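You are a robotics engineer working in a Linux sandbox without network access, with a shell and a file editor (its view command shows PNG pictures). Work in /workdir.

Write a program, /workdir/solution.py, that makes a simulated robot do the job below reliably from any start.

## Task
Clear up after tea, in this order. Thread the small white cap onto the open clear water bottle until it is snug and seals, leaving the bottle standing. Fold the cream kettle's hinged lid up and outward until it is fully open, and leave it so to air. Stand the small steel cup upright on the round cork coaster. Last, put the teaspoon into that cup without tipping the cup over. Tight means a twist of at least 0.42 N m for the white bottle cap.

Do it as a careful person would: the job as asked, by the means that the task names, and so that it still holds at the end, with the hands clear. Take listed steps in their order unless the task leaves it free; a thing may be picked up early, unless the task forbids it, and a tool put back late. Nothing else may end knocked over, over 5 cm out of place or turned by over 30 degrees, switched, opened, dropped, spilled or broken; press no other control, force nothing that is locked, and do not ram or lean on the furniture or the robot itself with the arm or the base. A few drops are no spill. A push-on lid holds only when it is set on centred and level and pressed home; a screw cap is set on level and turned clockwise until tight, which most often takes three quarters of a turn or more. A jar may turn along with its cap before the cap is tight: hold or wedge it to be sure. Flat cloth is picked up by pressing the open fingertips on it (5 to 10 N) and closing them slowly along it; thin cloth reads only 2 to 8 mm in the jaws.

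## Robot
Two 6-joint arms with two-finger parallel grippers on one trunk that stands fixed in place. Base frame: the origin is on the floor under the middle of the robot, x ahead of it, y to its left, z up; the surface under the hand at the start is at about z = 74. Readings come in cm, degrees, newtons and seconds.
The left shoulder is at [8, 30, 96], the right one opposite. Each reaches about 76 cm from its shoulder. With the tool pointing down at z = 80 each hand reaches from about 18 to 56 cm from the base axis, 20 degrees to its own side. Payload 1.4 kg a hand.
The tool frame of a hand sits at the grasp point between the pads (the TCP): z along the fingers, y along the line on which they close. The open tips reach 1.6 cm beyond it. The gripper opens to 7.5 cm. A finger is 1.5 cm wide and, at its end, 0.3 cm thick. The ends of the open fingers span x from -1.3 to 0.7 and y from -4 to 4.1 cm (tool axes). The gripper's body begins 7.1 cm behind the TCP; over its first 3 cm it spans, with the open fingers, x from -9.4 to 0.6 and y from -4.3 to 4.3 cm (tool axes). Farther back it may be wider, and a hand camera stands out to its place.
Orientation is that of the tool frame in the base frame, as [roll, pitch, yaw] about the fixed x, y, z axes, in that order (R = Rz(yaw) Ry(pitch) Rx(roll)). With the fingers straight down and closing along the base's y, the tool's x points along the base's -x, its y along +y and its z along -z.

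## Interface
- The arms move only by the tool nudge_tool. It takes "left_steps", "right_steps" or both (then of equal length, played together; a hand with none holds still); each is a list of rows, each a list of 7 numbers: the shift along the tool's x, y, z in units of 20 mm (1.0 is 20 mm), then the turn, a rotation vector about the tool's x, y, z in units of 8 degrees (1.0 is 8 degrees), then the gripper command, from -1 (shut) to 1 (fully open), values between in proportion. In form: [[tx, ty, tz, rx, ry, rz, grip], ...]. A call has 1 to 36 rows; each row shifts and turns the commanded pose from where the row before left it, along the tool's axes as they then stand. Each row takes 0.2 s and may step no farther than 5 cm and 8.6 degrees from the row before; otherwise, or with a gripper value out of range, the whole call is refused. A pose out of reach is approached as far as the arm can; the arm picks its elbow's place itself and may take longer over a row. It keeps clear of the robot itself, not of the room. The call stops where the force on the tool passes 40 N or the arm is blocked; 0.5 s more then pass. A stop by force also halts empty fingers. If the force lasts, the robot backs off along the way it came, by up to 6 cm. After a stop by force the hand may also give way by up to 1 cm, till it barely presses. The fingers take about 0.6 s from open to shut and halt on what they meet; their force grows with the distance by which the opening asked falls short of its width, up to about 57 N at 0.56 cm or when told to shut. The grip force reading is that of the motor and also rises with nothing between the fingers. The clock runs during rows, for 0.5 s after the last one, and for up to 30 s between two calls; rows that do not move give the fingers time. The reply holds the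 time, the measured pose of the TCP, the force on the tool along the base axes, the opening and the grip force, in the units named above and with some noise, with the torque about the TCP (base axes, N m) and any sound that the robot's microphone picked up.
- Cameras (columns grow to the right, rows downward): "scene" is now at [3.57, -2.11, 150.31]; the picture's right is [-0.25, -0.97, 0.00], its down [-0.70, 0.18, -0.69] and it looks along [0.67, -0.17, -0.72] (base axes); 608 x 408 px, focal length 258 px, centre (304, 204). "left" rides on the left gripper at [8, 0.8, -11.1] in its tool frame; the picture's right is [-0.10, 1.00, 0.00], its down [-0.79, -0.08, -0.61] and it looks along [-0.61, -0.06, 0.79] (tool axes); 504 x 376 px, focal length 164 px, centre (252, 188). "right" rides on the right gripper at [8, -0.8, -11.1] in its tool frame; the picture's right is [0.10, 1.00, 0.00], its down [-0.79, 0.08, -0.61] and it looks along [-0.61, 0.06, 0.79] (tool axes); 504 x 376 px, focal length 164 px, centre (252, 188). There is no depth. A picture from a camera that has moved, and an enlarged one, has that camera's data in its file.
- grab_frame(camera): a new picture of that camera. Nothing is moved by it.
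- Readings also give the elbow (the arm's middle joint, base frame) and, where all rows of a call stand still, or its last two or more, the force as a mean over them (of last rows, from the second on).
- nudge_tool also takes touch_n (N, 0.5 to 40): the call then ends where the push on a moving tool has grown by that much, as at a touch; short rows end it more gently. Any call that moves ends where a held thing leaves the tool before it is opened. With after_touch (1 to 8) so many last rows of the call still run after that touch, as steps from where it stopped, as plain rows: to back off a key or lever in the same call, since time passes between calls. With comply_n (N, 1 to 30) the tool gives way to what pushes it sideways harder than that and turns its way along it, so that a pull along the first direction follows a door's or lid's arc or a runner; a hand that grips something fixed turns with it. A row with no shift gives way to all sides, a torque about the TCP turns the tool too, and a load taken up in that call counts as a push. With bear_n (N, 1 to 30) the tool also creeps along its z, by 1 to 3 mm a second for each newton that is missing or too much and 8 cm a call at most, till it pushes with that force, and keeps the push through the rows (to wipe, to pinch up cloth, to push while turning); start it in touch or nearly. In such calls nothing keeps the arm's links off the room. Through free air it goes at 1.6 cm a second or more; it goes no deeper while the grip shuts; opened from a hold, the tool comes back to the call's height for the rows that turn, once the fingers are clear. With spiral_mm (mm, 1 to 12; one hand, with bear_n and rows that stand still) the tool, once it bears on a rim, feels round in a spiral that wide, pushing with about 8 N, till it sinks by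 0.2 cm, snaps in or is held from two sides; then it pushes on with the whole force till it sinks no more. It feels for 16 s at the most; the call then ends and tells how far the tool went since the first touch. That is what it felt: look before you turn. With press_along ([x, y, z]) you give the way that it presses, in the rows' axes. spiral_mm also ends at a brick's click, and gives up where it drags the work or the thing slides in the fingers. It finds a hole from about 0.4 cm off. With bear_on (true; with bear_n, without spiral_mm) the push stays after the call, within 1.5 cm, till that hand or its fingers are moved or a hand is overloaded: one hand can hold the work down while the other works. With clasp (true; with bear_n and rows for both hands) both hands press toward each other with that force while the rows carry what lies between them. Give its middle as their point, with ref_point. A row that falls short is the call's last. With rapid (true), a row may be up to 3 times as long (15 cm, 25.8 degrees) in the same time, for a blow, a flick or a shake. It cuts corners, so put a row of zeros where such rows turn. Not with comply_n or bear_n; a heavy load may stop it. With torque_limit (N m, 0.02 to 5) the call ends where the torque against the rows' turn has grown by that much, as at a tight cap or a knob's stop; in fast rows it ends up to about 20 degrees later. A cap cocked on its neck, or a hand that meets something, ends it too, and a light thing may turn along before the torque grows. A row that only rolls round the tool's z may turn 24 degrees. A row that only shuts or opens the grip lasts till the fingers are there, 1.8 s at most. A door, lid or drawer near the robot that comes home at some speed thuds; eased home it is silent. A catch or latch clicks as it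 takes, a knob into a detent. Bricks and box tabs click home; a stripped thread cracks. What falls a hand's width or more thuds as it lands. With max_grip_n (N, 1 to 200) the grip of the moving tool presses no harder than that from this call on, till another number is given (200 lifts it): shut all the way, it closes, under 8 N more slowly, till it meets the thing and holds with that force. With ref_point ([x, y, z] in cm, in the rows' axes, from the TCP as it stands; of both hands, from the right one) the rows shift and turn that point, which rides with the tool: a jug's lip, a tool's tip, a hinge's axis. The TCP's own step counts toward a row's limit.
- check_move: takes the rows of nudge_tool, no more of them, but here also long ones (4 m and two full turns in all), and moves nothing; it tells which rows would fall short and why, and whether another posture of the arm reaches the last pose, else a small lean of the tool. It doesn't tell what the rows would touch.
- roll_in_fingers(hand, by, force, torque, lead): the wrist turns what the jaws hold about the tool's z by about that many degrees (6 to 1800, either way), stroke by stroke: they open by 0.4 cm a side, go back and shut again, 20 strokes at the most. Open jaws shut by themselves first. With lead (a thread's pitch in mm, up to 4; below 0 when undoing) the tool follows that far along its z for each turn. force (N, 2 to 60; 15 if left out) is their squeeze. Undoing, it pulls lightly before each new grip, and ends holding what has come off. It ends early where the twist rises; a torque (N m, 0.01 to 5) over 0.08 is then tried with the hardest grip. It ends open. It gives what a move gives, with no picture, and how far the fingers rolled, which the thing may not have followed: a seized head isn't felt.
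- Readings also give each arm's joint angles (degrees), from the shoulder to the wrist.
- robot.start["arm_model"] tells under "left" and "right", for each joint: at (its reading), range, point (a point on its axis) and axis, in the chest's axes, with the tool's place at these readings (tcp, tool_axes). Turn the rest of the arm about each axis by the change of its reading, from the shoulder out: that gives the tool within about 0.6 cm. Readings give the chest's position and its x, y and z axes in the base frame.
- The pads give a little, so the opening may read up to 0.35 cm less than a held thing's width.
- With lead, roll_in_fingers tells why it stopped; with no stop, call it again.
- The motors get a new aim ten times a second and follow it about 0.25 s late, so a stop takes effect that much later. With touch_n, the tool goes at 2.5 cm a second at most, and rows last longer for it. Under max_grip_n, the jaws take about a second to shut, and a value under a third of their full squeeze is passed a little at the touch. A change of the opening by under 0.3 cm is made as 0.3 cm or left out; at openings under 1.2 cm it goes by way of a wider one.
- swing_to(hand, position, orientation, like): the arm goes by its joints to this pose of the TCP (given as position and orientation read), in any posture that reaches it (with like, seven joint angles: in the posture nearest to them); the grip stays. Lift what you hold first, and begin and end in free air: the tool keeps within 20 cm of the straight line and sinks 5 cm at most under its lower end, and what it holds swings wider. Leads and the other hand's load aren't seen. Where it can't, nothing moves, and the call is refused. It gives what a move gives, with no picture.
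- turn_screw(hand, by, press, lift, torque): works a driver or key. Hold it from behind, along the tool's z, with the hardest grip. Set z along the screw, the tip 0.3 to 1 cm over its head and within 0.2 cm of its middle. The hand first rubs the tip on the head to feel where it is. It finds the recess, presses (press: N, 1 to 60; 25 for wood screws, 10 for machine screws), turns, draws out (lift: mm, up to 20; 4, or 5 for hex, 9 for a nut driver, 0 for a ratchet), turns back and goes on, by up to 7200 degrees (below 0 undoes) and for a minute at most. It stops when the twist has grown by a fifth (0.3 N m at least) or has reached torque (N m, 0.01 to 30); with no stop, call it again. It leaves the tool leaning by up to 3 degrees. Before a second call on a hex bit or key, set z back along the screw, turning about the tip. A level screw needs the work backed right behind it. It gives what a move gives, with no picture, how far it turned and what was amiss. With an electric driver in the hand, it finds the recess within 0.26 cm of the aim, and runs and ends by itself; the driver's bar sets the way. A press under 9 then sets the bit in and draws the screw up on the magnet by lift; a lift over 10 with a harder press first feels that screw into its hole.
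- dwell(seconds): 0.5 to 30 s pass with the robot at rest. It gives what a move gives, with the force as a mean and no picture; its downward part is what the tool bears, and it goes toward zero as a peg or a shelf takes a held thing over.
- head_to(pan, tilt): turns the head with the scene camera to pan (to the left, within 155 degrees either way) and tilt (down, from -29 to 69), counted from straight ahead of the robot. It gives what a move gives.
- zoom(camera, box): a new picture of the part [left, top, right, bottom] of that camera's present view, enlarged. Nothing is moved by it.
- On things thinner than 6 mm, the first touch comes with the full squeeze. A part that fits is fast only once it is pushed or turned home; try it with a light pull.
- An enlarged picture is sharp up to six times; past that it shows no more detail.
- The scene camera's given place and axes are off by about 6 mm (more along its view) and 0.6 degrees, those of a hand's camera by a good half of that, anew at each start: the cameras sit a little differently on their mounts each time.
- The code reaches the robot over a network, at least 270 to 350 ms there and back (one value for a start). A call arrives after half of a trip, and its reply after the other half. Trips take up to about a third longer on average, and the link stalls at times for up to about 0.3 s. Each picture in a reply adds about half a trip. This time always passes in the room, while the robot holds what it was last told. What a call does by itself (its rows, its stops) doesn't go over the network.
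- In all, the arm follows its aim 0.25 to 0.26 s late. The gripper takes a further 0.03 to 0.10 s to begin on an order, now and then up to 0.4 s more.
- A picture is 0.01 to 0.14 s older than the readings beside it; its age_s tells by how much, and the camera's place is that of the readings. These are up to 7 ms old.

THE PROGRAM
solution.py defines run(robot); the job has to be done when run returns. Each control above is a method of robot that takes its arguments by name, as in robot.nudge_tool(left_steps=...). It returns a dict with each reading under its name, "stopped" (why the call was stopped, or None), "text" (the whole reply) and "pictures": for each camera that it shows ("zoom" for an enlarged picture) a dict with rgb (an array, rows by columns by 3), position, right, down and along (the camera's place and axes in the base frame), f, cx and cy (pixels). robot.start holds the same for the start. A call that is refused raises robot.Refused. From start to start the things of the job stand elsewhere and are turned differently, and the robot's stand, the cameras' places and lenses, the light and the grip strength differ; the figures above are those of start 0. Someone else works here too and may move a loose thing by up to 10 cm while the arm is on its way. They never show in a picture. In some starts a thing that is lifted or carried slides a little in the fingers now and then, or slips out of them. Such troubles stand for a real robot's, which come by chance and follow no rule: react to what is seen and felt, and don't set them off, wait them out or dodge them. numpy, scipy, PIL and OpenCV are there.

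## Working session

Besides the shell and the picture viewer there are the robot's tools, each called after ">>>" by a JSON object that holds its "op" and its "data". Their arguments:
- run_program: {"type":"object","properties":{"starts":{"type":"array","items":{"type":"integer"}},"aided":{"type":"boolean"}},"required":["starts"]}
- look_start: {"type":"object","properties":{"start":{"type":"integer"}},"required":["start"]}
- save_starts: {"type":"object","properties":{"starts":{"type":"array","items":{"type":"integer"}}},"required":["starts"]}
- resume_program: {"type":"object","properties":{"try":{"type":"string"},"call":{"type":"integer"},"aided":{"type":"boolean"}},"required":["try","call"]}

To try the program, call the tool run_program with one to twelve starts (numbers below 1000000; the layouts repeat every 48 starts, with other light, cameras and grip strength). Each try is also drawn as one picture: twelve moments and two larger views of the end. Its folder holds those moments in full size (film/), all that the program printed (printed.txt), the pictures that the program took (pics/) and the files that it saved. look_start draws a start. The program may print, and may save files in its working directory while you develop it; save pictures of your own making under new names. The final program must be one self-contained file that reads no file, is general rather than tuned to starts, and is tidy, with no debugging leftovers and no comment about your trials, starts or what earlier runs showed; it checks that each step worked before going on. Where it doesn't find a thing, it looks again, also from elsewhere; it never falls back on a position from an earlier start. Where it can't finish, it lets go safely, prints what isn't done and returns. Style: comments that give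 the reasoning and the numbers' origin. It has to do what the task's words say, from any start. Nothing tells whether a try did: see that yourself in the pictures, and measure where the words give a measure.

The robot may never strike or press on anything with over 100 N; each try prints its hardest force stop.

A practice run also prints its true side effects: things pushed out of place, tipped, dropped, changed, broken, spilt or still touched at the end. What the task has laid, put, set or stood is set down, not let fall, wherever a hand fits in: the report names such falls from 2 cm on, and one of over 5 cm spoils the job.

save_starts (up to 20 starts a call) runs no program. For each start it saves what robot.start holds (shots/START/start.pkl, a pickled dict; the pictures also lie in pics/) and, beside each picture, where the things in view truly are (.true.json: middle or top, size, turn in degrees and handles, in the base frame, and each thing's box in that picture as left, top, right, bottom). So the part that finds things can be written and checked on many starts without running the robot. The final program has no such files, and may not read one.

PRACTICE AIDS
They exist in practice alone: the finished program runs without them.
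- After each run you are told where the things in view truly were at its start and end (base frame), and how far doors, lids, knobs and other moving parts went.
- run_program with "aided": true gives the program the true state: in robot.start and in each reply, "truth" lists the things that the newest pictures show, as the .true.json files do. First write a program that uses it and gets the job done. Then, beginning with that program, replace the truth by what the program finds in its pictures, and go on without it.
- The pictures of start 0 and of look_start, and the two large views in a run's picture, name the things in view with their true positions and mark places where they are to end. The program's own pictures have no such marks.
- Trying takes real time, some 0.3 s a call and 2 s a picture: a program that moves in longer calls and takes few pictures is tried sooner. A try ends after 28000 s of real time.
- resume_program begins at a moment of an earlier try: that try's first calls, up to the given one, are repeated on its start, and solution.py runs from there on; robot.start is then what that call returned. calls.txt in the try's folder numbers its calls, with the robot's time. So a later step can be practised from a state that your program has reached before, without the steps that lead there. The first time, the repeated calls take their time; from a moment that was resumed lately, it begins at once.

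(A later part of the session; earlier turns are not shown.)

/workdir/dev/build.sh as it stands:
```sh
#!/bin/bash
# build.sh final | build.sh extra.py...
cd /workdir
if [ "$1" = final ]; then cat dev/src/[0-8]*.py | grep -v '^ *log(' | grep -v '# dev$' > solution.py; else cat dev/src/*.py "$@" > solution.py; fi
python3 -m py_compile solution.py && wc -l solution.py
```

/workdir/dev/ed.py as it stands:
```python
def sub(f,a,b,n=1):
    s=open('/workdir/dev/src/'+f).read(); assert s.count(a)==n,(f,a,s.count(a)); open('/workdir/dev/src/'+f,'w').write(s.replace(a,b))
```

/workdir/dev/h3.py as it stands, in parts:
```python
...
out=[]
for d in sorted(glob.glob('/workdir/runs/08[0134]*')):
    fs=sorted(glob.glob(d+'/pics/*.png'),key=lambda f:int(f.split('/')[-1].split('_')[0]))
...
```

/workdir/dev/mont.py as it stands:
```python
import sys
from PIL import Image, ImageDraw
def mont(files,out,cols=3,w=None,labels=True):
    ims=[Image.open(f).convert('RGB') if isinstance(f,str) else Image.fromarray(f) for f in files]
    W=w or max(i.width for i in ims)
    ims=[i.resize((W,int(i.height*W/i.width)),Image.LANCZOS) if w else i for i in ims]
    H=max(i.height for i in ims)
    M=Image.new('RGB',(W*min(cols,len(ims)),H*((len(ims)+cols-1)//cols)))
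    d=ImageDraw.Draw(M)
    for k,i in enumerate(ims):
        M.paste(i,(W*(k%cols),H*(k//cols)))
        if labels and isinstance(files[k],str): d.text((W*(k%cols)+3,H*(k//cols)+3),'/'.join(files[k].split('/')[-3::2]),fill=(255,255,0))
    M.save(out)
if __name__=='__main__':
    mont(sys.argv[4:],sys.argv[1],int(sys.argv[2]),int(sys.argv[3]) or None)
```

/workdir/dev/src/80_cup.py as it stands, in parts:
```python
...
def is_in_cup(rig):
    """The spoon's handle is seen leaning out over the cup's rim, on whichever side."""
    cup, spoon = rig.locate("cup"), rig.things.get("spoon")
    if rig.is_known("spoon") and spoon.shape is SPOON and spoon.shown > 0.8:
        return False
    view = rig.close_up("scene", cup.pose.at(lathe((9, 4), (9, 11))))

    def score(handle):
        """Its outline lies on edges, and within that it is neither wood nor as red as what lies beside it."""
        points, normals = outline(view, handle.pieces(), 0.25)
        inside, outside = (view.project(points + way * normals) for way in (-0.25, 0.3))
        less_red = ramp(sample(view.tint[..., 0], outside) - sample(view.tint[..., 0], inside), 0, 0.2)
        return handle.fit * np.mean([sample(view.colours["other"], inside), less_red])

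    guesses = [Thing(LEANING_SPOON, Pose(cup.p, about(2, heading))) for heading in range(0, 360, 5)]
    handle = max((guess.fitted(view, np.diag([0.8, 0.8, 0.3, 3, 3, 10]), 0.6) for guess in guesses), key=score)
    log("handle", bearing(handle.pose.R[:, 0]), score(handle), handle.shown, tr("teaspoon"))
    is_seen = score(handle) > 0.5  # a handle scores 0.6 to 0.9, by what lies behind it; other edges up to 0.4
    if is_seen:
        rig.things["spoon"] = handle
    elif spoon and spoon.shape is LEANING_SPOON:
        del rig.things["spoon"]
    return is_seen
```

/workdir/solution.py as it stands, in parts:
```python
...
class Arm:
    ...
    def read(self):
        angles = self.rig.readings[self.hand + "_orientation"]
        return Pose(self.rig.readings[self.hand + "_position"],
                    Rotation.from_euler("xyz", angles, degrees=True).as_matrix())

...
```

>>> {"op": "run_program", "data": {"starts": [24,41,32,9], "aided": true}}

```text
start 24: the program ran to its end; ended at 241 s after 156 calls; force stops 0; side effects: none; picture: runs/085_start24/film.png
truly, at the start (base frame, cm): water bottle middle [47.6, 11.0, 82.9], turned 82.0 degrees; kettle lid middle [71.0, -4.9, 93.9], turned to -0.0 degrees (shut 0.0, open 82.0); steel cup middle [50.1, -30.9, 76.6], turned 149.0 degrees; coaster middle [51.9, -0.1, 74.3], turned 85.0 degrees; teaspoon middle [35.9, -3.6, 74.7], turned 33.0 degrees; white bottle cap middle [60.7, 21.0, 74.8], turned -180.0 degrees; battery middle [60.5, -51.0, 74.5], turned 90.0 degrees; used battery box middle [58.0, -60.5, 76.2], turned -180.0 degrees; wipe pack lid middle [74.5, 41.5, 79.0], turned to -0.0 degrees (shut 0.0, open 150.0); wet wipe pack middle [74.5, 41.5, 76.6], turned 112.0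 degrees; drying cloth middle [77.9, -37.2, 74.1], its own corners [[88.5, -21.3, 74.2], [62.9, -26.3, 74.5], [67.7, -52.2, 74.1], [93.2, -47.1, 74.3]], 100% lying open; kettle switch middle [76.2, -14.7, 76.2], turned to -0.0 degrees (shut 0.0, open 14.0); kettle middle [73.8, -5.0, 83.8], turned 0.0 degrees
truly, at the end (base frame, cm): water bottle middle [47.6, 11.0, 82.9], turned 82.0 degrees; kettle lid middle [71.0, -4.9, 93.9], turned to -0.0 degrees (shut 0.0, open 82.0); steel cup middle [51.8, -0.1, 77.2], turned 155.0 degrees; coaster middle [51.9, -0.1, 74.3], turned 85.0 degrees; teaspoon middle [54.8, 0.0, 79.4], turned 172.0 degrees; battery middle [60.5, -51.0, 74.5], turned 90.0 degrees; white bottle cap middle [60.7, 21.0, 74.8], turned -180.0 degrees; used battery box middle [58.0, -60.5, 76.2], turned -180.0 degrees; battery middle [63.0, -51.0, 74.5], turned -100.0 degrees
truly, parts that move: kettle lid turns from 0 (shut) to 82 (open) degrees: -0 at the start, -0 to -0 on the way, -0 at the end; wipe pack lid turns from 0 (shut) to 150 (open) degrees: -0 at the start, -0 to -0 on the way, -0 at the end; kettle switch turns from 0 (shut) to 14 (open) degrees: -0 at the start, -0 to -0 on the way, -0 at the end
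Setback: the spoon slipped out of the fingers.
All is done.

start 41: the program ran to its end; ended at 169 s after 117 calls; force stops 0; side effects: none; picture: runs/085_start41/film.png
truly, at the start (base frame, cm): water bottle middle [49.9, 6.2, 82.9], turned 21.0 degrees; kettle lid middle [69.0, -4.9, 93.9], turned to -0.0 degrees (shut 0.0, open 82.0); steel cup middle [55.5, -31.2, 76.6], turned 63.0 degrees; coaster middle [46.0, -6.3, 74.3], turned 83.0 degrees; teaspoon middle [31.8, 0.7, 74.7], turned -129.0 degrees; white bottle cap middle [58.7, 21.0, 74.8], turned -180.0 degrees; battery middle [60.5, -51.0, 74.5], turned 90.0 degrees; battery middle [63.0, -51.0, 74.5], turned -100.0 degrees; used battery box middle [58.0, -60.5, 76.2], turned -180.0 degrees; wipe pack lid middle [74.5, 41.5, 79.0], turned to -0.0 degrees (shut 0.0, open 150.0); wet wipe pack middle [74.5, 41.5, 76.6], turned 112.0 degrees; kettle switch middle [74.2, -14.7, 76.2], turned to -0.0 degrees (shut 0.0, open 14.0); kettle middle [71.8, -5.0, 83.8], turned 0.0 degrees; drying cloth middle [77.9, -37.2, 74.1], its own corners [[88.5, -21.3, 74.2], [62.9, -26.3, 74.5], [67.7, -52.2, 74.1], [93.2, -47.1, 74.3]], 100% lying open
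truly, at the end (base frame, cm): water bottle middle [49.9, 6.2, 82.9], turned 21.0 degrees; kettle lid middle [69.0, -4.9, 93.9], turned to -0.0 degrees (shut 0.0, open 82.0); steel cup middle [45.5, -6.5, 77.2], turned 61.0 degrees; coaster middle [46.0, -6.3, 74.3], turned 83.0 degrees; teaspoon middle [48.3, -5.9, 79.4], turned -168.0 degrees; white bottle cap middle [58.7, 21.0, 74.8], turned -180.0 degrees; used battery box middle [58.0, -60.5, 76.2], turned -180.0 degrees
truly, parts that move: kettle lid turns from 0 (shut) to 82 (open) degrees: -0 at the start, -0 to -0 on the way, -0 at the end; wipe pack lid turns from 0 (shut) to 150 (open) degrees: -0 at the start, -0 to -0 on the way, -0 at the end; kettle switch turns from 0 (shut) to 14 (open) degrees: -0 at the start, -0 to -0 on the way, -0 at the end
All is done.

start 32: the program ran to its end; ended at 167 s after 119 calls; force stops 0; side effects: none; picture: runs/085_start32/film.png
truly, at the start (base frame, cm): water bottle middle [61.9, 10.6, 82.9], turned -61.0 degrees; kettle lid middle [71.6, -4.9, 93.9], turned to -0.0 degrees (shut 0.0, open 82.0); steel cup middle [50.7, -29.4, 76.6], turned -151.0 degrees; coaster middle [52.8, -3.5, 74.3], turned -170.0 degrees; teaspoon middle [42.8, -9.5, 74.7], turned -92.0 degrees; white bottle cap middle [61.3, 21.0, 74.8], turned -180.0 degrees; used battery box middle [63.0, -60.5, 76.2], turned -180.0 degrees; kettle switch middle [76.8, -14.7, 76.2], turned to -0.0 degrees (shut 0.0, open 14.0); wipe pack lid middle [79.5, 41.5, 79.0], turned to -0.0 degrees (shut 0.0, open 150.0); kettle middle [74.4, -5.0, 83.8], turned 0.0 degrees; wet wipe pack middle [79.5, 41.5, 76.6], turned 112.0 degrees
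truly, at the end (base frame, cm): water bottle middle [61.9, 10.6, 82.9], turned -61.0 degrees; kettle lid middle [71.6, -4.9, 93.9], turned to -0.0 degrees (shut 0.0, open 82.0); steel cup middle [52.7, -3.8, 77.2], turned -152.0 degrees; coaster middle [52.8, -3.5, 74.3], turned -170.0 degrees; teaspoon middle [55.6, -3.4, 79.4], turned -166.0 degrees; white bottle cap middle [61.3, 21.0, 74.8], turned -180.0 degrees
truly, parts that move: kettle lid turns from 0 (shut) to 82 (open) degrees: -0 at the start, -0 to -0 on the way, -0 at the end; kettle switch turns from 0 (shut) to 14 (open) degrees: -0 at the start, -0 to -0 on the way, -0 at the end; wipe pack lid turns from 0 (shut) to 150 (open) degrees: -0 at the start, -0 to -0 on the way, -0 at the end
All is done.

start 9: the program ran to its end; ended at 181 s after 123 calls; force stops 0; side effects: none; picture: runs/085_start9/film.png
truly, at the start (base frame, cm): water bottle middle [41.8, 15.5, 82.9], turned -170.0 degrees; kettle lid middle [61.3, -8.4, 93.9], turned to -0.0 degrees (shut 0.0, open 82.0); steel cup middle [41.4, -25.2, 76.6], turned 55.0 degrees; coaster middle [42.4, -7.6, 74.3], turned -68.0 degrees; teaspoon middle [29.9, 3.6, 74.7], turned 118.0 degrees; white bottle cap middle [51.0, 17.5, 74.8], turned -180.0 degrees; kettle switch middle [66.5, -18.2, 76.2], turned to -0.0 degrees (shut 0.0, open 14.0); battery middle [60.5, -51.0, 74.5], turned 90.0 degrees; kettle middle [64.1, -8.5, 83.8], turned 0.0 degrees; battery middle [63.0, -51.0, 74.5], turned -100.0 degrees; used battery box middle [58.0, -60.5, 76.2], turned -180.0 degrees; wipe pack lid middle [74.5, 41.5, 79.0], turned to -0.0 degrees (shut 0.0, open 150.0); wet wipe pack middle [74.5, 41.5, 76.6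], turned 112.0 degrees; drying cloth middle [77.9, -37.2, 74.1], its own corners [[88.5, -21.3, 74.2], [62.9, -26.3, 74.5], [67.7, -52.2, 74.1], [93.2, -47.1, 74.3]], 100% lying open
truly, at the end (base frame, cm): water bottle middle [41.8, 15.5, 82.9], turned -170.0 degrees; kettle lid middle [61.3, -8.4, 93.9], turned to -0.0 degrees (shut 0.0, open 82.0); steel cup middle [41.7, -7.3, 77.2], turned 86.0 degrees; coaster middle [42.4, -7.6, 74.3], turned -68.0 degrees; teaspoon middle [44.5, -7.9, 79.4], turned 163.0 degrees; white bottle cap middle [51.0, 17.5, 74.8], turned -180.0 degrees; battery middle [60.5, -51.0, 74.5], turned 90.0 degrees; used battery box middle [58.0, -60.5, 76.2], turned -180.0 degrees
truly, parts that move: kettle lid turns from 0 (shut) to 82 (open) degrees: -0 at the start, -0 to -0 on the way, -0 at the end; kettle switch turns from 0 (shut) to 14 (open) degrees: -0 at the start, -0 to -0 on the way, -0 at the end; wipe pack lid turns from 0 (shut) to 150 (open) degrees: -0 at the start, -0 to -0 on the way, -0 at the end
All is done.
```

```bash
cd /workdir && cp dev/final_v17.py solution.py; grep -H "^handle\|^cover\|^spoon plan" runs/085*/log.txt | cut -c1-130; python3 dev/mont.py dev/v.png 4 456 $(for d in runs/085*; do ls $d/pics/*.png | sort -t/ -k4 -n | tail -1; done)
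```

```text
runs/085_start24/log.txt:cover 3 []
runs/085_start24/log.txt:cover 3 []
runs/085_start24/log.txt:cover 2 [-180.  135.  150.  165.]
runs/085_start24/log.txt:cover 2 [-180.  135.  150.  165.]
runs/085_start24/log.txt:spoon plan left 180.0 0.0 -180.0
runs/085_start24/log.txt:cover 3 []
runs/085_start24/log.txt:cover 3 []
runs/085_start24/log.txt:cover 2 [-180.  135.  150.  165.]
runs/085_start24/log.txt:cover 2 [-180.  135.  150.  165.]
runs/085_start24/log.txt:spoon plan left 180.0 0.0 -180.0
runs/085_start24/log.txt:handle 172.44 0.76 1.0 teaspoon:[54.8, 0.0, 79.4] y172.0 t40
runs/085_start32/log.txt:cover 3 []
runs/085_start32/log.txt:cover 3 []
runs/085_start32/log.txt:cover 2 [-165.  150.]
runs/085_start32/log.txt:cover 2 [-165.  150.]
runs/085_start32/log.txt:spoon plan right 180.0 0.0 -165.0
runs/085_start32/log.txt:handle -164.78 0.82 1.0 teaspoon:[55.6, -3.4, 79.4] y-166.0 t40
runs/085_start41/log.txt:cover 3 []
runs/085_start41/log.txt:cover 3 []
runs/085_start41/log.txt:cover 2 []
runs/085_start41/log.txt:cover 2 []
runs/085_start41/log.txt:cover 1 [-165.]
runs/085_start41/log.txt:cover 1 [-165.]
runs/085_start41/log.txt:spoon plan left 180.0 0.0 -165.0
runs/085_start41/log.txt:handle -167.44 0.91 1.0 teaspoon:[48.3, -5.9, 79.4] y-168.0 t40
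runs/085_start9/log.txt:cover 3 []
runs/085_start9/log.txt:cover 3 []
runs/085_start9/log.txt:cover 2 [-180.  165.]
runs/085_start9/log.txt:cover 2 [-180.  165.]
runs/085_start9/log.txt:spoon plan left 180.0 0.0 165.0
runs/085_start9/log.txt:handle 163.94 0.88 1.0 teaspoon:[44.5, -7.9, 79.4] y163.0 t40
```

View /workdir/dev/v.png

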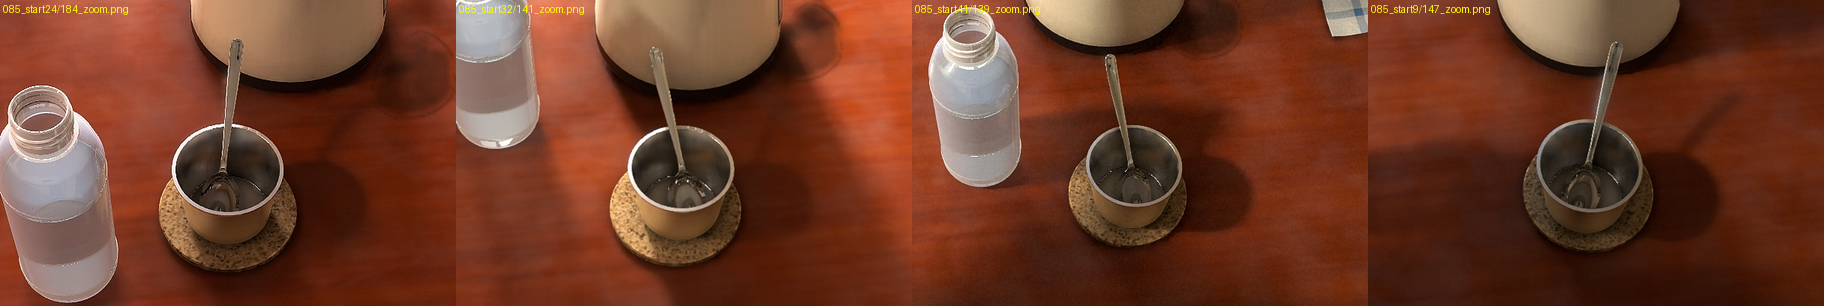

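```bash
cd /workdir && sed 's/08\[0134\]/085/' dev/h3.py > dev/h4.py && OMP_NUM_THREADS=1 python3 dev/h4.py && python3 - <<'EOF'
exec(open('dev/ed.py').read())
sub('80_cup.py','is_seen = score(handle) > 0.5  # a handle scores 0.6 to 0.9, by what lies behind it; other edges up to 0.4','is_seen = score(handle) > 0.58  # a handle scores 0.75 to 0.9, by what lies behind it; other edges up to 0.45')
EOF
cp -r dev/src dev/src_v18; dev/build.sh final && python3 dev/lint.py && cp solution.py dev/final_v18.py
```

```text
/085_start24 0.98 173 [0.89 0.89 0.89 0.66] [0.71 0.47 0.52 0.15]
/085_start32 0.97 -165 [0.96 0.96 0.96 0.71] [0.53 0.47 0.5  0.13]
/085_start41 0.98 -167 [0.95 0.95 0.95 0.86] [0.82 0.57 0.58 0.15]
s/085_start9 0.95 164 [0.96 0.96 0.96 0.8 ] [0.62 0.53 0.57 0.14]
[0.89 0.89 0.89 0.66] [0.82 0.57 0.58 0.15]
1889 solution.py
undefined []
```

>>> {"op": "run_program", "data": {"starts": [624,625,626,627,628,629,630,631,632,633,634,635]}}

```text
start 624: the program ran to its end; ended at 478 s after 301 calls; force stops 0; side effects: none; picture: runs/086_start624/film.png
truly, at the start (base frame, cm): water bottle middle [45.2, 2.3, 82.9], turned 82.0 degrees; kettle lid middle [65.2, -9.9, 93.9], turned to -0.0 degrees (shut 0.0, open 82.0); steel cup middle [46.9, -33.3, 76.6], turned 36.0 degrees; coaster middle [47.6, -8.7, 74.3], turned 169.0 degrees; teaspoon middle [36.5, -13.0, 74.7], turned 81.0 degrees; white bottle cap middle [54.9, 16.0, 74.8], turned -180.0 degrees; wipe pack lid middle [69.5, 36.5, 79.0], turned to -0.0 degrees (shut 0.0, open 150.0); wet wipe pack middle [69.5, 36.5, 76.6], turned 112.0 degrees; battery middle [55.5, -56.0, 74.5], turned 90.0 degrees; kettle switch middle [70.4, -19.7, 76.2], turned to -0.0 degrees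 (shut 0.0, open 14.0); battery middle [58.0, -56.0, 74.5], turned -100.0 degrees; kettle middle [68.0, -10.0, 83.8], turned 0.0 degrees; drying cloth middle [72.9, -42.2, 74.1], its own corners [[83.5, -26.3, 74.2], [57.9, -31.3, 74.5], [62.7, -57.2, 74.1], [88.2, -52.1, 74.3]], 100% lying open; used battery box middle [53.0, -65.5, 76.2], turned -180.0 degrees
truly, at the end (base frame, cm): water bottle middle [45.3, 2.6, 82.9], turned 81.0 degrees; kettle lid middle [70.3, -10.1, 99.6], turned to 81.8 degrees (shut 0.0, open 82.0); steel cup middle [46.9, -8.8, 77.2], turned 36.0 degrees; coaster middle [47.6, -8.7, 74.3], turned 169.0 degrees; teaspoon middle [48.3, -11.3, 79.4], turned 117.0 degrees; white bottle cap middle [45.3, 2.6, 91.3], turned 88.0 degrees; battery middle [58.0, -56.0, 74.5], turned -100.0 degrees; used battery box middle [53.0, -65.5, 76.2], turned -180.0 degrees
truly, parts that move: kettle lid turns from 0 (shut) to 82 (open) degrees: -0 at the start, -0 to 82 on the way, 81.8 at the end; wipe pack lid turns from 0 (shut) to 150 (open) degrees: -0 at the start, -0 to -0 on the way, -0 at the end; kettle switch turns from 0 (shut) to 14 (open) degrees: -0 at the start, -0 to -0 on the way, 0 at the end
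All is done.

start 625: the program ran to its end; ended at 498 s after 317 calls; force stops 0; side effects: none; picture: runs/086_start625/film.png
truly, at the start (base frame, cm): water bottle middle [44.0, 25.1, 82.9], turned -85.0 degrees; kettle lid middle [64.3, 0.1, 93.9], turned to -0.0 degrees (shut 0.0, open 82.0); steel cup middle [52.7, -17.5, 76.6], turned -128.0 degrees; coaster middle [44.1, 5.0, 74.3], turned -13.0 degrees; teaspoon middle [29.6, -0.5, 74.7], turned -108.0 degrees; battery middle [55.5, -46.0, 74.5], turned 90.0 degrees; white bottle cap middle [54.0, 26.0, 74.8], turned -180.0 degrees; battery middle [58.0, -46.0, 74.5], turned -100.0 degrees; used battery box middle [53.0, -55.5, 76.2], turned -180.0 degrees; drying cloth middle [72.9, -32.2, 74.1], its own corners [[83.5, -16.3, 74.2], [57.9, -21.3, 74.5], [62.7, -47.2, 74.1], [88.2, -42.1, 74.3]], 100% lying open; kettle switch middle [69.5, -9.7, 76.2], turned to -0.0 degrees (shut 0.0, open 14.0); kettle middle [67.1, 0.0, 83.8], turned 0.0 degrees; wipe pack lid middle [69.5, 46.5, 79.0], turned to -0.0 degrees (shut 0.0, open 150.0); wet wipe pack middle [69.5, 46.5, 76.6], turned 112.0 degrees
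truly, at the end (base frame, cm): water bottle middle [44.0, 24.9, 82.9], turned -78.0 degrees; kettle lid middle [69.3, 0.0, 99.6], turned to 81.8 degrees (shut 0.0, open 82.0); steel cup middle [43.6, 4.9, 77.2], turned -131.0 degrees; coaster middle [44.1, 5.0, 74.3], turned -13.0 degrees; teaspoon middle [44.6, 7.7, 79.4], turned -106.0 degrees; white bottle cap middle [44.0, 24.9, 91.3], turned 114.0 degrees; battery middle [55.5, -46.0, 74.5], turned 90.0 degrees; used battery box middle [53.0, -55.5, 76.2], turned -180.0 degrees; battery middle [58.0, -46.0, 74.5], turned -100.0 degrees
truly, parts that move: kettle lid turns from 0 (shut) to 82 (open) degrees: -0 at the start, -0 to 82 on the way, 81.8 at the end; kettle switch turns from 0 (shut) to 14 (open) degrees: -0 at the start, -0 to -0 on the way, 0 at the end; wipe pack lid turns from 0 (shut) to 150 (open) degrees: -0 at the start, -0 to -0 on the way, -0 at the end
All is done.

start 626: the program ran to its end; ended at 477 s after 321 calls; force stops 0; side effects: none; picture: runs/086_start626/film.png
truly, at the start (base frame, cm): water bottle middle [56.1, 4.3, 82.9], turned -26.0 degrees; kettle lid middle [65.7, -9.9, 93.9], turned to -0.0 degrees (shut 0.0, open 82.0); steel cup middle [52.6, -29.0, 76.6], turned -64.0 degrees; coaster middle [46.6, -14.1, 74.3], turned 19.0 degrees; teaspoon middle [33.0, -13.7, 74.7], turned 62.0 degrees; white bottle cap middle [55.4, 16.0, 74.8], turned -180.0 degrees; kettle switch middle [70.9, -19.7, 76.2], turned to -0.0 degrees (shut 0.0, open 14.0); kettle middle [68.5, -10.0, 83.8], turned 0.0 degrees; battery middle [60.5, -56.0, 74.5], turned 90.0 degrees; wipe pack lid middle [74.5, 36.5, 79.0], turned to -0.0 degrees (shut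 0.0, open 150.0); wet wipe pack middle [74.5, 36.5, 76.6], turned 112.0 degrees; battery middle [63.0, -56.0, 74.5], turned -100.0 degrees; used battery box middle [58.0, -65.5, 76.2], turned -180.0 degrees; drying cloth middle [77.9, -42.2, 74.1], its own corners [[88.5, -26.3, 74.2], [62.9, -31.3, 74.5], [67.7, -57.2, 74.1], [93.2, -52.1, 74.3]], 100% lying open
truly, at the end (base frame, cm): water bottle middle [56.4, 4.5, 82.9], turned -32.0 degrees; kettle lid middle [70.6, -9.9, 99.6], turned to 81.9 degrees (shut 0.0, open 82.0); steel cup middle [46.2, -14.5, 77.2], turned -64.0 degrees; coaster middle [46.6, -14.1, 74.3], turned 19.0 degrees; teaspoon middle [47.8, -17.0, 79.5], turned 115.0 degrees; battery middle [60.5, -56.0, 74.5], turned 90.0 degrees; white bottle cap middle [56.4, 4.5, 91.3], turned 114.0 degrees
truly, parts that move: kettle lid turns from 0 (shut) to 82 (open) degrees: -0 at the start, -0 to 82 on the way, 81.9 at the end; kettle switch turns from 0 (shut) to 14 (open) degrees: -0 at the start, -0 to -0 on the way, 0 at the end; wipe pack lid turns from 0 (shut) to 150 (open) degrees: -0 at the start, -0 to -0 on the way, -0 at the end
All is done.

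start 627: the program ran to its end; ended at 483 s after 301 calls; force stops 0; side effects: none; picture: runs/086_start627/film.png
truly, at the start (base frame, cm): water bottle middle [41.3, 8.6, 82.9], turned 54.0 degrees; kettle lid middle [64.5, 8.1, 93.9], turned to -0.0 degrees (shut 0.0, open 82.0); steel cup middle [55.5, -23.4, 76.6], turned 111.0 degrees; coaster middle [51.3, -4.7, 74.3], turned 46.0 degrees; teaspoon middle [42.8, -16.1, 74.7], turned 101.0 degrees; white bottle cap middle [38.8, 19.2, 74.8], turned -135.0 degrees; wipe pack lid middle [37.5, 53.8, 79.0], turned to -0.0 degrees (shut 0.0, open 150.0); wet wipe pack middle [37.4, 53.7, 76.6], turned 157.0 degrees; steel flask middle [63.0, 52.9, 84.6], turned 105.0 degrees; kettle middle [66.5, 10.1, 83.8], turned 45.0 degrees; blue bottle cap middle [76.1, 32.2, 89.8], turned -135.0 degrees; frosted bottle middle [76.1, 32.2, 82.1], turned -135.0 degrees; white strainer collar middle [55.5, 64.5, 75.8], turned -135.0 degrees; crumpled wipe middle [48.7, 71.2, 74.8], its own corners [[51.7, 77.5, 74.5], [43.8, 73.5, 75.0], [44.7, 64.2, 74.9], [55.6, 76.0, 74.3]], 51% lying open; kettle switch middle [75.0, 4.9, 76.2], turned to -0.0 degrees (shut 0.0, open 14.0)
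truly, at the end (base frame, cm): water bottle middle [41.3, 9.0, 82.9], turned 53.0 degrees; kettle lid middle [68.0, 11.4, 99.6], turned to 82.0 degrees (shut 0.0, open 82.0); steel cup middle [50.9, -4.8, 77.2], turned 112.0 degrees; coaster middle [51.3, -4.7, 74.3], turned 46.0 degrees; teaspoon middle [53.4, -6.6, 79.5], turned 150.0 degrees; wipe pack lid middle [37.5, 53.8, 79.0], turned to -0.0 degrees (shut 0.0, open 150.0); wet wipe pack middle [37.4, 53.7, 76.6], turned 157.0 degrees; white bottle cap middle [41.3, 9.0, 91.3], turned 31.0 degrees; steel flask middle [63.0, 52.9, 84.6], turned 105.0 degrees
truly, parts that move: kettle lid turns from 0 (shut) to 82 (open) degrees: -0 at the start, -0 to 82 on the way, 82 at the end; wipe pack lid turns from 0 (shut) to 150 (open) degrees: -0 at the start, -0 to -0 on the way, -0 at the end; kettle switch turns from 0 (shut) to 14 (open) degrees: -0 at the start, -0 to -0 on the way, 0 at the end
All is done.

start 628: the program ran to its end; ended at 586 s after 368 calls; force stops 0; side effects: none; picture: runs/086_start628/film.png
truly, at the start (base frame, cm): water bottle middle [39.5, 24.1, 82.9], turned -91.0 degrees; kettle lid middle [61.2, 0.1, 93.9], turned to -0.0 degrees (shut 0.0, open 82.0); steel cup middle [34.8, -17.7, 76.6], turned 147.0 degrees; coaster middle [45.3, 0.8, 74.3], turned -171.0 degrees; teaspoon middle [31.1, -3.7, 74.7], turned 39.0 degrees; white bottle cap middle [50.9, 26.0, 74.8], turned -180.0 degrees; used battery box middle [53.0, -55.5, 76.2], turned -180.0 degrees; kettle switch middle [66.4, -9.7, 76.2], turned to -0.0 degrees (shut 0.0, open 14.0); drying cloth middle [72.9, -32.2, 74.1], its own corners [[83.5, -16.3, 74.2], [57.9, -21.3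, 74.5], [62.7, -47.2, 74.1], [88.2, -42.1, 74.3]], 100% lying open; kettle middle [64.0, 0.0, 83.8], turned 0.0 degrees; wipe pack lid middle [69.5, 46.5, 79.0], turned to -0.0 degrees (shut 0.0, open 150.0); wet wipe pack middle [69.5, 46.5, 76.6], turned 112.0 degrees
truly, at the end (base frame, cm): water bottle middle [39.6, 24.1, 82.9], turned -90.0 degrees; kettle lid middle [66.2, 0.1, 99.6], turned to 81.8 degrees (shut 0.0, open 82.0); steel cup middle [44.6, 0.7, 77.2], turned -141.0 degrees; coaster middle [45.3, 0.8, 74.3], turned -171.0 degrees; teaspoon middle [44.5, -2.2, 79.5], turned 95.0 degrees; white bottle cap middle [39.6, 24.1, 91.3], turned -148.0 degrees; battery middle [55.5, -46.0, 74.5], turned 90.0 degrees; used battery box middle [53.0, -55.5, 76.2], turned -180.0 degrees; battery middle [58.0, -46.0, 74.5], turned -100.0 degrees
truly, parts that move: kettle lid turns from 0 (shut) to 82 (open) degrees: -0 at the start, -0 to 82 on the way, 81.8 at the end; kettle switch turns from 0 (shut) to 14 (open) degrees: -0 at the start, -0 to -0 on the way, 0 at the end; wipe pack lid turns from 0 (shut) to 150 (open) degrees: -0 at the start, -0 to -0 on the way, -0 at the end
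Setback: the cup slipped out of the fingers.
Setback: the spoon slipped out of the fingers.
All is done.

start 629: the program ran to its end; ended at 500 s after 312 calls; force stops 0; side effects: none; picture: runs/086_start629/film.png
truly, at the start (base frame, cm): water bottle middle [38.9, 8.8, 82.9], turned 59.0 degrees; kettle lid middle [61.6, -4.9, 93.9], turned to -0.0 degrees (shut 0.0, open 82.0); steel cup middle [44.8, -27.7, 76.6], turned 5.0 degrees; coaster middle [45.0, -6.5, 74.3], turned 6.0 degrees; teaspoon middle [28.0, -7.2, 74.7], turned 84.0 degrees; white bottle cap middle [51.3, 21.0, 74.8], turned -180.0 degrees; battery middle [55.5, -51.0, 74.5], turned 90.0 degrees; battery middle [58.0, -51.0, 74.5], turned -100.0 degrees; wipe pack lid middle [69.5, 41.5, 79.0], turned to -0.0 degrees (shut 0.0, open 150.0); kettle switch middle [66.8, -14.7, 76.2], turned to -0.0 degrees (shut 0.0, open 14.0); wet wipe pack middle [69.5, 41.5, 76.6], turned 112.0 degrees; kettle middle [64.4, -5.0, 83.8], turned 0.0 degrees; used battery box middle [53.0, -60.5, 76.2], turned -180.0 degrees; drying cloth middle [72.9, -37.2, 74.1], its own corners [[83.5, -21.3, 74.2], [57.9, -26.3, 74.5], [62.7, -52.2, 74.1], [88.2, -47.1, 74.3]], 100% lying open
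truly, at the end (base frame, cm): water bottle middle [39.0, 8.7, 82.9], turned 57.0 degrees; kettle lid middle [66.4, -4.8, 99.6], turned to 81.7 degrees (shut 0.0, open 82.0); steel cup middle [44.0, -6.7, 77.2], turned 46.0 degrees; coaster middle [45.0, -6.5, 74.3], turned 6.0 degrees; teaspoon middle [43.3, -9.6, 79.4], turned 73.0 degrees; white bottle cap middle [39.0, 8.7, 91.3], turned 153.0 degrees; battery middle [55.5, -51.0, 74.5], turned 90.0 degrees; battery middle [58.0, -51.0, 74.5], turned -100.0 degrees; used battery box middle [53.0, -60.5, 76.2], turned -180.0 degrees
truly, parts that move: kettle lid turns from 0 (shut) to 82 (open) degrees: -0 at the start, -0 to 82 on the way, 81.7 at the end; wipe pack lid turns from 0 (shut) to 150 (open) degrees: -0 at the start, -0 to -0 on the way, -0 at the end; kettle switch turns from 0 (shut) to 14 (open) degrees: -0 at the start, -0 to -0 on the way, 0 at the end
All is done.

start 630: the program ran to its end; ended at 483 s after 313 calls; force stops 0; side effects: none; picture: runs/086_start630/film.png
truly, at the start (base frame, cm): water bottle middle [50.4, 15.0, 82.9], turned 48.0 degrees; kettle lid middle [72.0, -4.9, 93.9], turned to -0.0 degrees (shut 0.0, open 82.0); steel cup middle [46.6, -22.5, 76.6], turned -147.0 degrees; coaster middle [52.2, -4.0, 74.3], turned -121.0 degrees; teaspoon middle [33.8, -10.0, 74.7], turned 67.0 degrees; white bottle cap middle [61.7, 21.0, 74.8], turned -180.0 degrees; used battery box middle [63.0, -60.5, 76.2], turned -180.0 degrees; kettle switch middle [77.2, -14.7, 76.2], turned to -0.0 degrees (shut 0.0, open 14.0); wipe pack lid middle [79.5, 41.5, 79.0], turned to -0.0 degrees (shut 0.0, open 150.0); wet wipe pack middle [79.5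, 41.5, 76.6], turned 112.0 degrees; kettle middle [74.8, -5.0, 83.8], turned 0.0 degrees
truly, at the end (base frame, cm): water bottle middle [50.7, 15.1, 82.9], turned 46.0 degrees; kettle lid middle [77.1, -5.2, 99.6], turned to 81.8 degrees (shut 0.0, open 82.0); steel cup middle [52.2, -4.2, 77.2], turned -146.0 degrees; coaster middle [52.2, -4.0, 74.3], turned -121.0 degrees; teaspoon middle [54.2, -6.3, 79.4], turned 136.0 degrees; white bottle cap middle [50.7, 15.1, 91.3], turned 129.0 degrees
truly, parts that move: kettle lid turns from 0 (shut) to 82 (open) degrees: -0 at the start, -0 to 82 on the way, 81.8 at the end; kettle switch turns from 0 (shut) to 14 (open) degrees: -0 at the start, -0 to -0 on the way, 0 at the end; wipe pack lid turns from 0 (shut) to 150 (open) degrees: -0 at the start, -0 to -0 on the way, -0 at the end
All is done.

start 631: the program ran to its end; ended at 504 s after 324 calls; force stops 0; side effects: none; picture: runs/086_start631/film.png
truly, at the start (base frame, cm): water bottle middle [47.9, 19.0, 82.9], turned 147.0 degrees; kettle lid middle [69.5, -4.9, 93.9], turned to -0.0 degrees (shut 0.0, open 82.0); steel cup middle [57.3, -26.0, 76.6], turned 154.0 degrees; coaster middle [54.8, -2.4, 74.3], turned 3.0 degrees; teaspoon middle [30.5, -10.5, 74.7], turned -151.0 degrees; white bottle cap middle [59.2, 21.0, 74.8], turned -180.0 degrees; battery middle [60.5, -51.0, 74.5], turned 90.0 degrees; battery middle [63.0, -51.0, 74.5], turned -100.0 degrees; used battery box middle [58.0, -60.5, 76.2], turned -180.0 degrees; wipe pack lid middle [74.5, 41.5, 79.0], turned to -0.0 degrees (shut 0.0, open 150.0); wet wipe pack middle [74.5, 41.5, 76.6], turned 112.0 degrees; kettle switch middle [74.7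, -14.7, 76.2], turned to -0.0 degrees (shut 0.0, open 14.0); drying cloth middle [77.9, -37.2, 74.1], its own corners [[88.5, -21.3, 74.2], [62.9, -26.3, 74.5], [67.7, -52.2, 74.1], [93.2, -47.1, 74.3]], 100% lying open; kettle middle [72.3, -5.0, 83.8], turned 0.0 degrees
truly, at the end (base frame, cm): water bottle middle [48.0, 19.1, 82.9], turned 147.0 degrees; kettle lid middle [74.5, -5.0, 99.6], turned to 81.8 degrees (shut 0.0, open 82.0); steel cup middle [54.5, -3.3, 77.2], turned -133.0 degrees; coaster middle [54.8, -2.4, 74.3], turned 3.0 degrees; teaspoon middle [55.4, -0.5, 79.4], turned -105.0 degrees; white bottle cap middle [48.0, 19.1, 91.3], turned 147.0 degrees; battery middle [60.5, -51.0, 74.5], turned 90.0 degrees; used battery box middle [58.0, -60.5, 76.2], turned -180.0 degrees; battery middle [63.0, -51.0, 74.5], turned -100.0 degrees
truly, parts that move: kettle lid turns from 0 (shut) to 82 (open) degrees: -0 at the start, -0 to 82 on the way, 81.8 at the end; wipe pack lid turns from 0 (shut) to 150 (open) degrees: -0 at the start, -0 to -0 on the way, -0 at the end; kettle switch turns from 0 (shut) to 14 (open) degrees: -0 at the start, -0 to -0 on the way, 0 at the end
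All is done.

start 632: the program ran to its end; ended at 490 s after 326 calls; force stops 0; side effects: none; picture: runs/086_start632/film.png
truly, at the start (base frame, cm): water bottle middle [58.5, 13.4, 82.9], turned -94.0 degrees; kettle lid middle [61.3, -1.1, 93.9], turned to -0.0 degrees (shut 0.0, open 82.0); steel cup middle [55.0, -20.7, 76.6], turned -31.0 degrees; coaster middle [44.4, -5.8, 74.3], turned -70.0 degrees; teaspoon middle [34.1, -2.9, 74.7], turned 82.0 degrees; white bottle cap middle [51.0, 24.8, 74.8], turned -180.0 degrees; battery middle [60.5, -51.0, 74.5], turned 90.0 degrees; battery middle [63.0, -51.0, 74.5], turned -100.0 degrees; kettle switch middle [66.5, -10.9, 76.2], turned to -0.0 degrees (shut 0.0, open 14.0); kettle middle [64.1, -1.2, 83.8], turned 0.0 degrees; used battery box middle [58.0, -60.5, 76.2], turned -180.0 degrees; wipe pack lid middle [74.5, 41.5, 79.0], turned to -0.0 degrees (shut 0.0, open 150.0); wet wipe pack middle [74.5, 41.5, 76.6], turned 112.0 degrees; drying cloth middle [77.9, -37.2, 74.1], its own corners [[88.5, -21.3, 74.2], [62.9, -26.3, 74.5], [67.7, -52.2, 74.1], [93.2, -47.1, 74.3]], 100% lying open
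truly, at the end (base frame, cm): water bottle middle [58.8, 13.3, 82.9], turned -95.0 degrees; kettle lid middle [66.1, -1.0, 99.6], turned to 81.8 degrees (shut 0.0, open 82.0); steel cup middle [44.0, -5.9, 77.2], turned -32.0 degrees; coaster middle [44.4, -5.8, 74.3], turned -70.0 degrees; teaspoon middle [44.2, -8.8, 79.4], turned 90.0 degrees; white bottle cap middle [58.8, 13.3, 91.3], turned 124.0 degrees; battery middle [60.5, -51.0, 74.5], turned 90.0 degrees; used battery box middle [58.0, -60.5, 76.2], turned -180.0 degrees; battery middle [63.0, -51.0, 74.5], turned -100.0 degrees
truly, parts that move: kettle lid turns from 0 (shut) to 82 (open) degrees: -0 at the start, -0 to 82 on the way, 81.8 at the end; kettle switch turns from 0 (shut) to 14 (open) degrees: -0 at the start, -0 to -0 on the way, 0 at the end; wipe pack lid turns from 0 (shut) to 150 (open) degrees: -0 at the start, -0 to -0 on the way, -0 at the end
All is done.

start 633: the program ran to its end; ended at 641 s after 420 calls; force stops 0; side effects: none; picture: runs/086_start633/film.png
truly, at the start (base frame, cm): water bottle middle [41.8, 15.5, 82.9], turned -170.0 degrees; kettle lid middle [61.3, -8.4, 93.9], turned to -0.0 degrees (shut 0.0, open 82.0); steel cup middle [41.4, -25.2, 76.6], turned 55.0 degrees; coaster middle [42.4, -7.6, 74.3], turned -68.0 degrees; teaspoon middle [29.9, 3.6, 74.7], turned 118.0 degrees; white bottle cap middle [51.0, 17.5, 74.8], turned -180.0 degrees; kettle switch middle [66.5, -18.2, 76.2], turned to -0.0 degrees (shut 0.0, open 14.0); battery middle [60.5, -51.0, 74.5], turned 90.0 degrees; kettle middle [64.1, -8.5, 83.8], turned 0.0 degrees; battery middle [63.0, -51.0, 74.5], turned -100.0 degrees; wipe pack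 lid middle [74.5, 41.5, 79.0], turned to -0.0 degrees (shut 0.0, open 150.0); used battery box middle [58.0, -60.5, 76.2], turned -180.0 degrees; wet wipe pack middle [74.5, 41.5, 76.6], turned 112.0 degrees; drying cloth middle [77.9, -37.2, 74.1], its own corners [[88.5, -21.3, 74.2], [62.9, -26.3, 74.5], [67.7, -52.2, 74.1], [93.2, -47.1, 74.3]], 100% lying open
truly, at the end (base frame, cm): water bottle middle [42.0, 15.5, 82.9], turned -172.0 degrees; kettle lid middle [66.2, -8.5, 99.6], turned to 81.7 degrees (shut 0.0, open 82.0); steel cup middle [42.0, -7.2, 77.2], turned 71.0 degrees; coaster middle [42.4, -7.6, 74.3], turned -68.0 degrees; teaspoon middle [42.5, -10.1, 79.4], turned 106.0 degrees; white bottle cap middle [42.0, 15.5, 91.3], turned 93.0 degrees; battery middle [60.5, -51.0, 74.5], turned 90.0 degrees; used battery box middle [58.0, -60.5, 76.2], turned -180.0 degrees; battery middle [63.0, -51.0, 74.5], turned -100.0 degrees
truly, parts that move: kettle lid turns from 0 (shut) to 82 (open) degrees: -0 at the start, -0 to 82 on the way, 81.7 at the end; kettle switch turns from 0 (shut) to 14 (open) degrees: -0 at the start, -0 to -0 on the way, 0 at the end; wipe pack lid turns from 0 (shut) to 150 (open) degrees: -0 at the start, -0 to -0 on the way, -0 at the end
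Setback: the spoon isn't where it was.
Setback: the spoon slipped out of the fingers.
All is done.

start 634: the program ran to its end; ended at 516 s after 331 calls; force stops 0; side effects: none; picture: runs/086_start634/film.png
truly, at the start (base frame, cm): water bottle middle [60.2, 11.4, 82.9], turned 142.0 degrees; kettle lid middle [66.5, -4.9, 93.9], turned to -0.0 degrees (shut 0.0, open 82.0); steel cup middle [42.1, -20.8, 76.6], turned 76.0 degrees; coaster middle [50.5, -4.1, 74.3], turned -23.0 degrees; teaspoon middle [29.0, 2.5, 74.7], turned 52.0 degrees; white bottle cap middle [56.2, 21.0, 74.8], turned -180.0 degrees; battery middle [60.5, -51.0, 74.5], turned 90.0 degrees; battery middle [63.0, -51.0, 74.5], turned -100.0 degrees; kettle switch middle [71.7, -14.7, 76.2], turned to -0.0 degrees (shut 0.0, open 14.0); used battery box middle [58.0, -60.5, 76.2], turned -180.0 degrees; wipe pack lid middle [74.5, 41.5, 79.0], turned to -0.0 degrees (shut 0.0, open 150.0); wet wipe pack middle [74.5, 41.5, 76.6], turned 112.0 degrees; kettle middle [69.3, -5.0, 83.8], turned 0.0 degrees; drying cloth middle [77.9, -37.2, 74.1], its own corners [[88.5, -21.3, 74.2], [62.9, -26.3, 74.5], [67.7, -52.2, 74.1], [93.2, -47.1, 74.3]], 100% lying open
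truly, at the end (base frame, cm): water bottle middle [60.3, 11.5, 82.9], turned 140.0 degrees; kettle lid middle [71.4, -4.9, 99.6], turned to 81.9 degrees (shut 0.0, open 82.0); steel cup middle [50.0, -4.4, 77.2], turned 154.0 degrees; coaster middle [50.5, -4.1, 74.3], turned -23.0 degrees; teaspoon middle [49.8, -7.3, 79.4], turned 89.0 degrees; battery middle [60.5, -51.0, 74.5], turned 90.0 degrees; white bottle cap middle [60.3, 11.5, 91.3], turned 140.0 degrees; used battery box middle [58.0, -60.5, 76.2], turned -180.0 degrees; battery middle [63.0, -51.0, 74.5], turned -100.0 degrees
truly, parts that move: kettle lid turns from 0 (shut) to 82 (open) degrees: -0 at the start, -0 to 82 on the way, 81.9 at the end; kettle switch turns from 0 (shut) to 14 (open) degrees: -0 at the start, -0 to -0 on the way, 0 at the end; wipe pack lid turns from 0 (shut) to 150 (open) degrees: -0 at the start, -0 to -0 on the way, -0 at the end
All is done.

start 635: the program ran to its end; ended at 480 s after 305 calls; force stops 0; side effects: none; picture: runs/086_start635/film.png
truly, at the start (base frame, cm): water bottle middle [40.5, 18.6, 82.9], turned 3.0 degrees; kettle lid middle [61.3, -7.0, 93.9], turned to -0.0 degrees (shut 0.0, open 82.0); steel cup middle [42.8, -36.4, 76.6], turned -60.0 degrees; coaster middle [42.3, -3.1, 74.3], turned -88.0 degrees; teaspoon middle [30.8, -2.0, 74.7], turned 69.0 degrees; white bottle cap middle [51.0, 18.9, 74.8], turned -180.0 degrees; kettle switch middle [66.5, -16.8, 76.2], turned to -0.0 degrees (shut 0.0, open 14.0); kettle middle [64.1, -7.1, 83.8], turned 0.0 degrees; wipe pack lid middle [74.5, 31.5, 79.0], turned to -0.0 degrees (shut 0.0, open 150.0); wet wipe pack middle [74.5, 31.5, 76.6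], turned 112.0 degrees; battery middle [60.5, -61.0, 74.5], turned 90.0 degrees; battery middle [63.0, -61.0, 74.5], turned -100.0 degrees; drying cloth middle [77.9, -47.2, 74.1], its own corners [[88.5, -31.3, 74.2], [62.9, -36.3, 74.5], [67.7, -62.2, 74.1], [93.2, -57.1, 74.3]], 100% lying open
truly, at the end (base frame, cm): water bottle middle [40.8, 18.5, 82.9], turned 1.0 degrees; kettle lid middle [66.1, -7.0, 99.6], turned to 81.8 degrees (shut 0.0, open 82.0); steel cup middle [41.5, -3.1, 77.2], turned -28.0 degrees; coaster middle [42.3, -3.1, 74.3], turned -88.0 degrees; teaspoon middle [41.6, -6.1, 79.5], turned 91.0 degrees; white bottle cap middle [40.8, 18.5, 91.3], turned -134.0 degrees
truly, parts that move: kettle lid turns from 0 (shut) to 82 (open) degrees: -0 at the start, -0 to 82 on the way, 81.8 at the end; kettle switch turns from 0 (shut) to 14 (open) degrees: -0 at the start, -0 to -0 on the way, 0 at the end; wipe pack lid turns from 0 (shut) to 150 (open) degrees: -0 at the start, -0 to -0 on the way, -0 at the end
All is done.
```

```bash
cd /workdir; cmp solution.py dev/final_v18.py && echo same
```

```text
same
```

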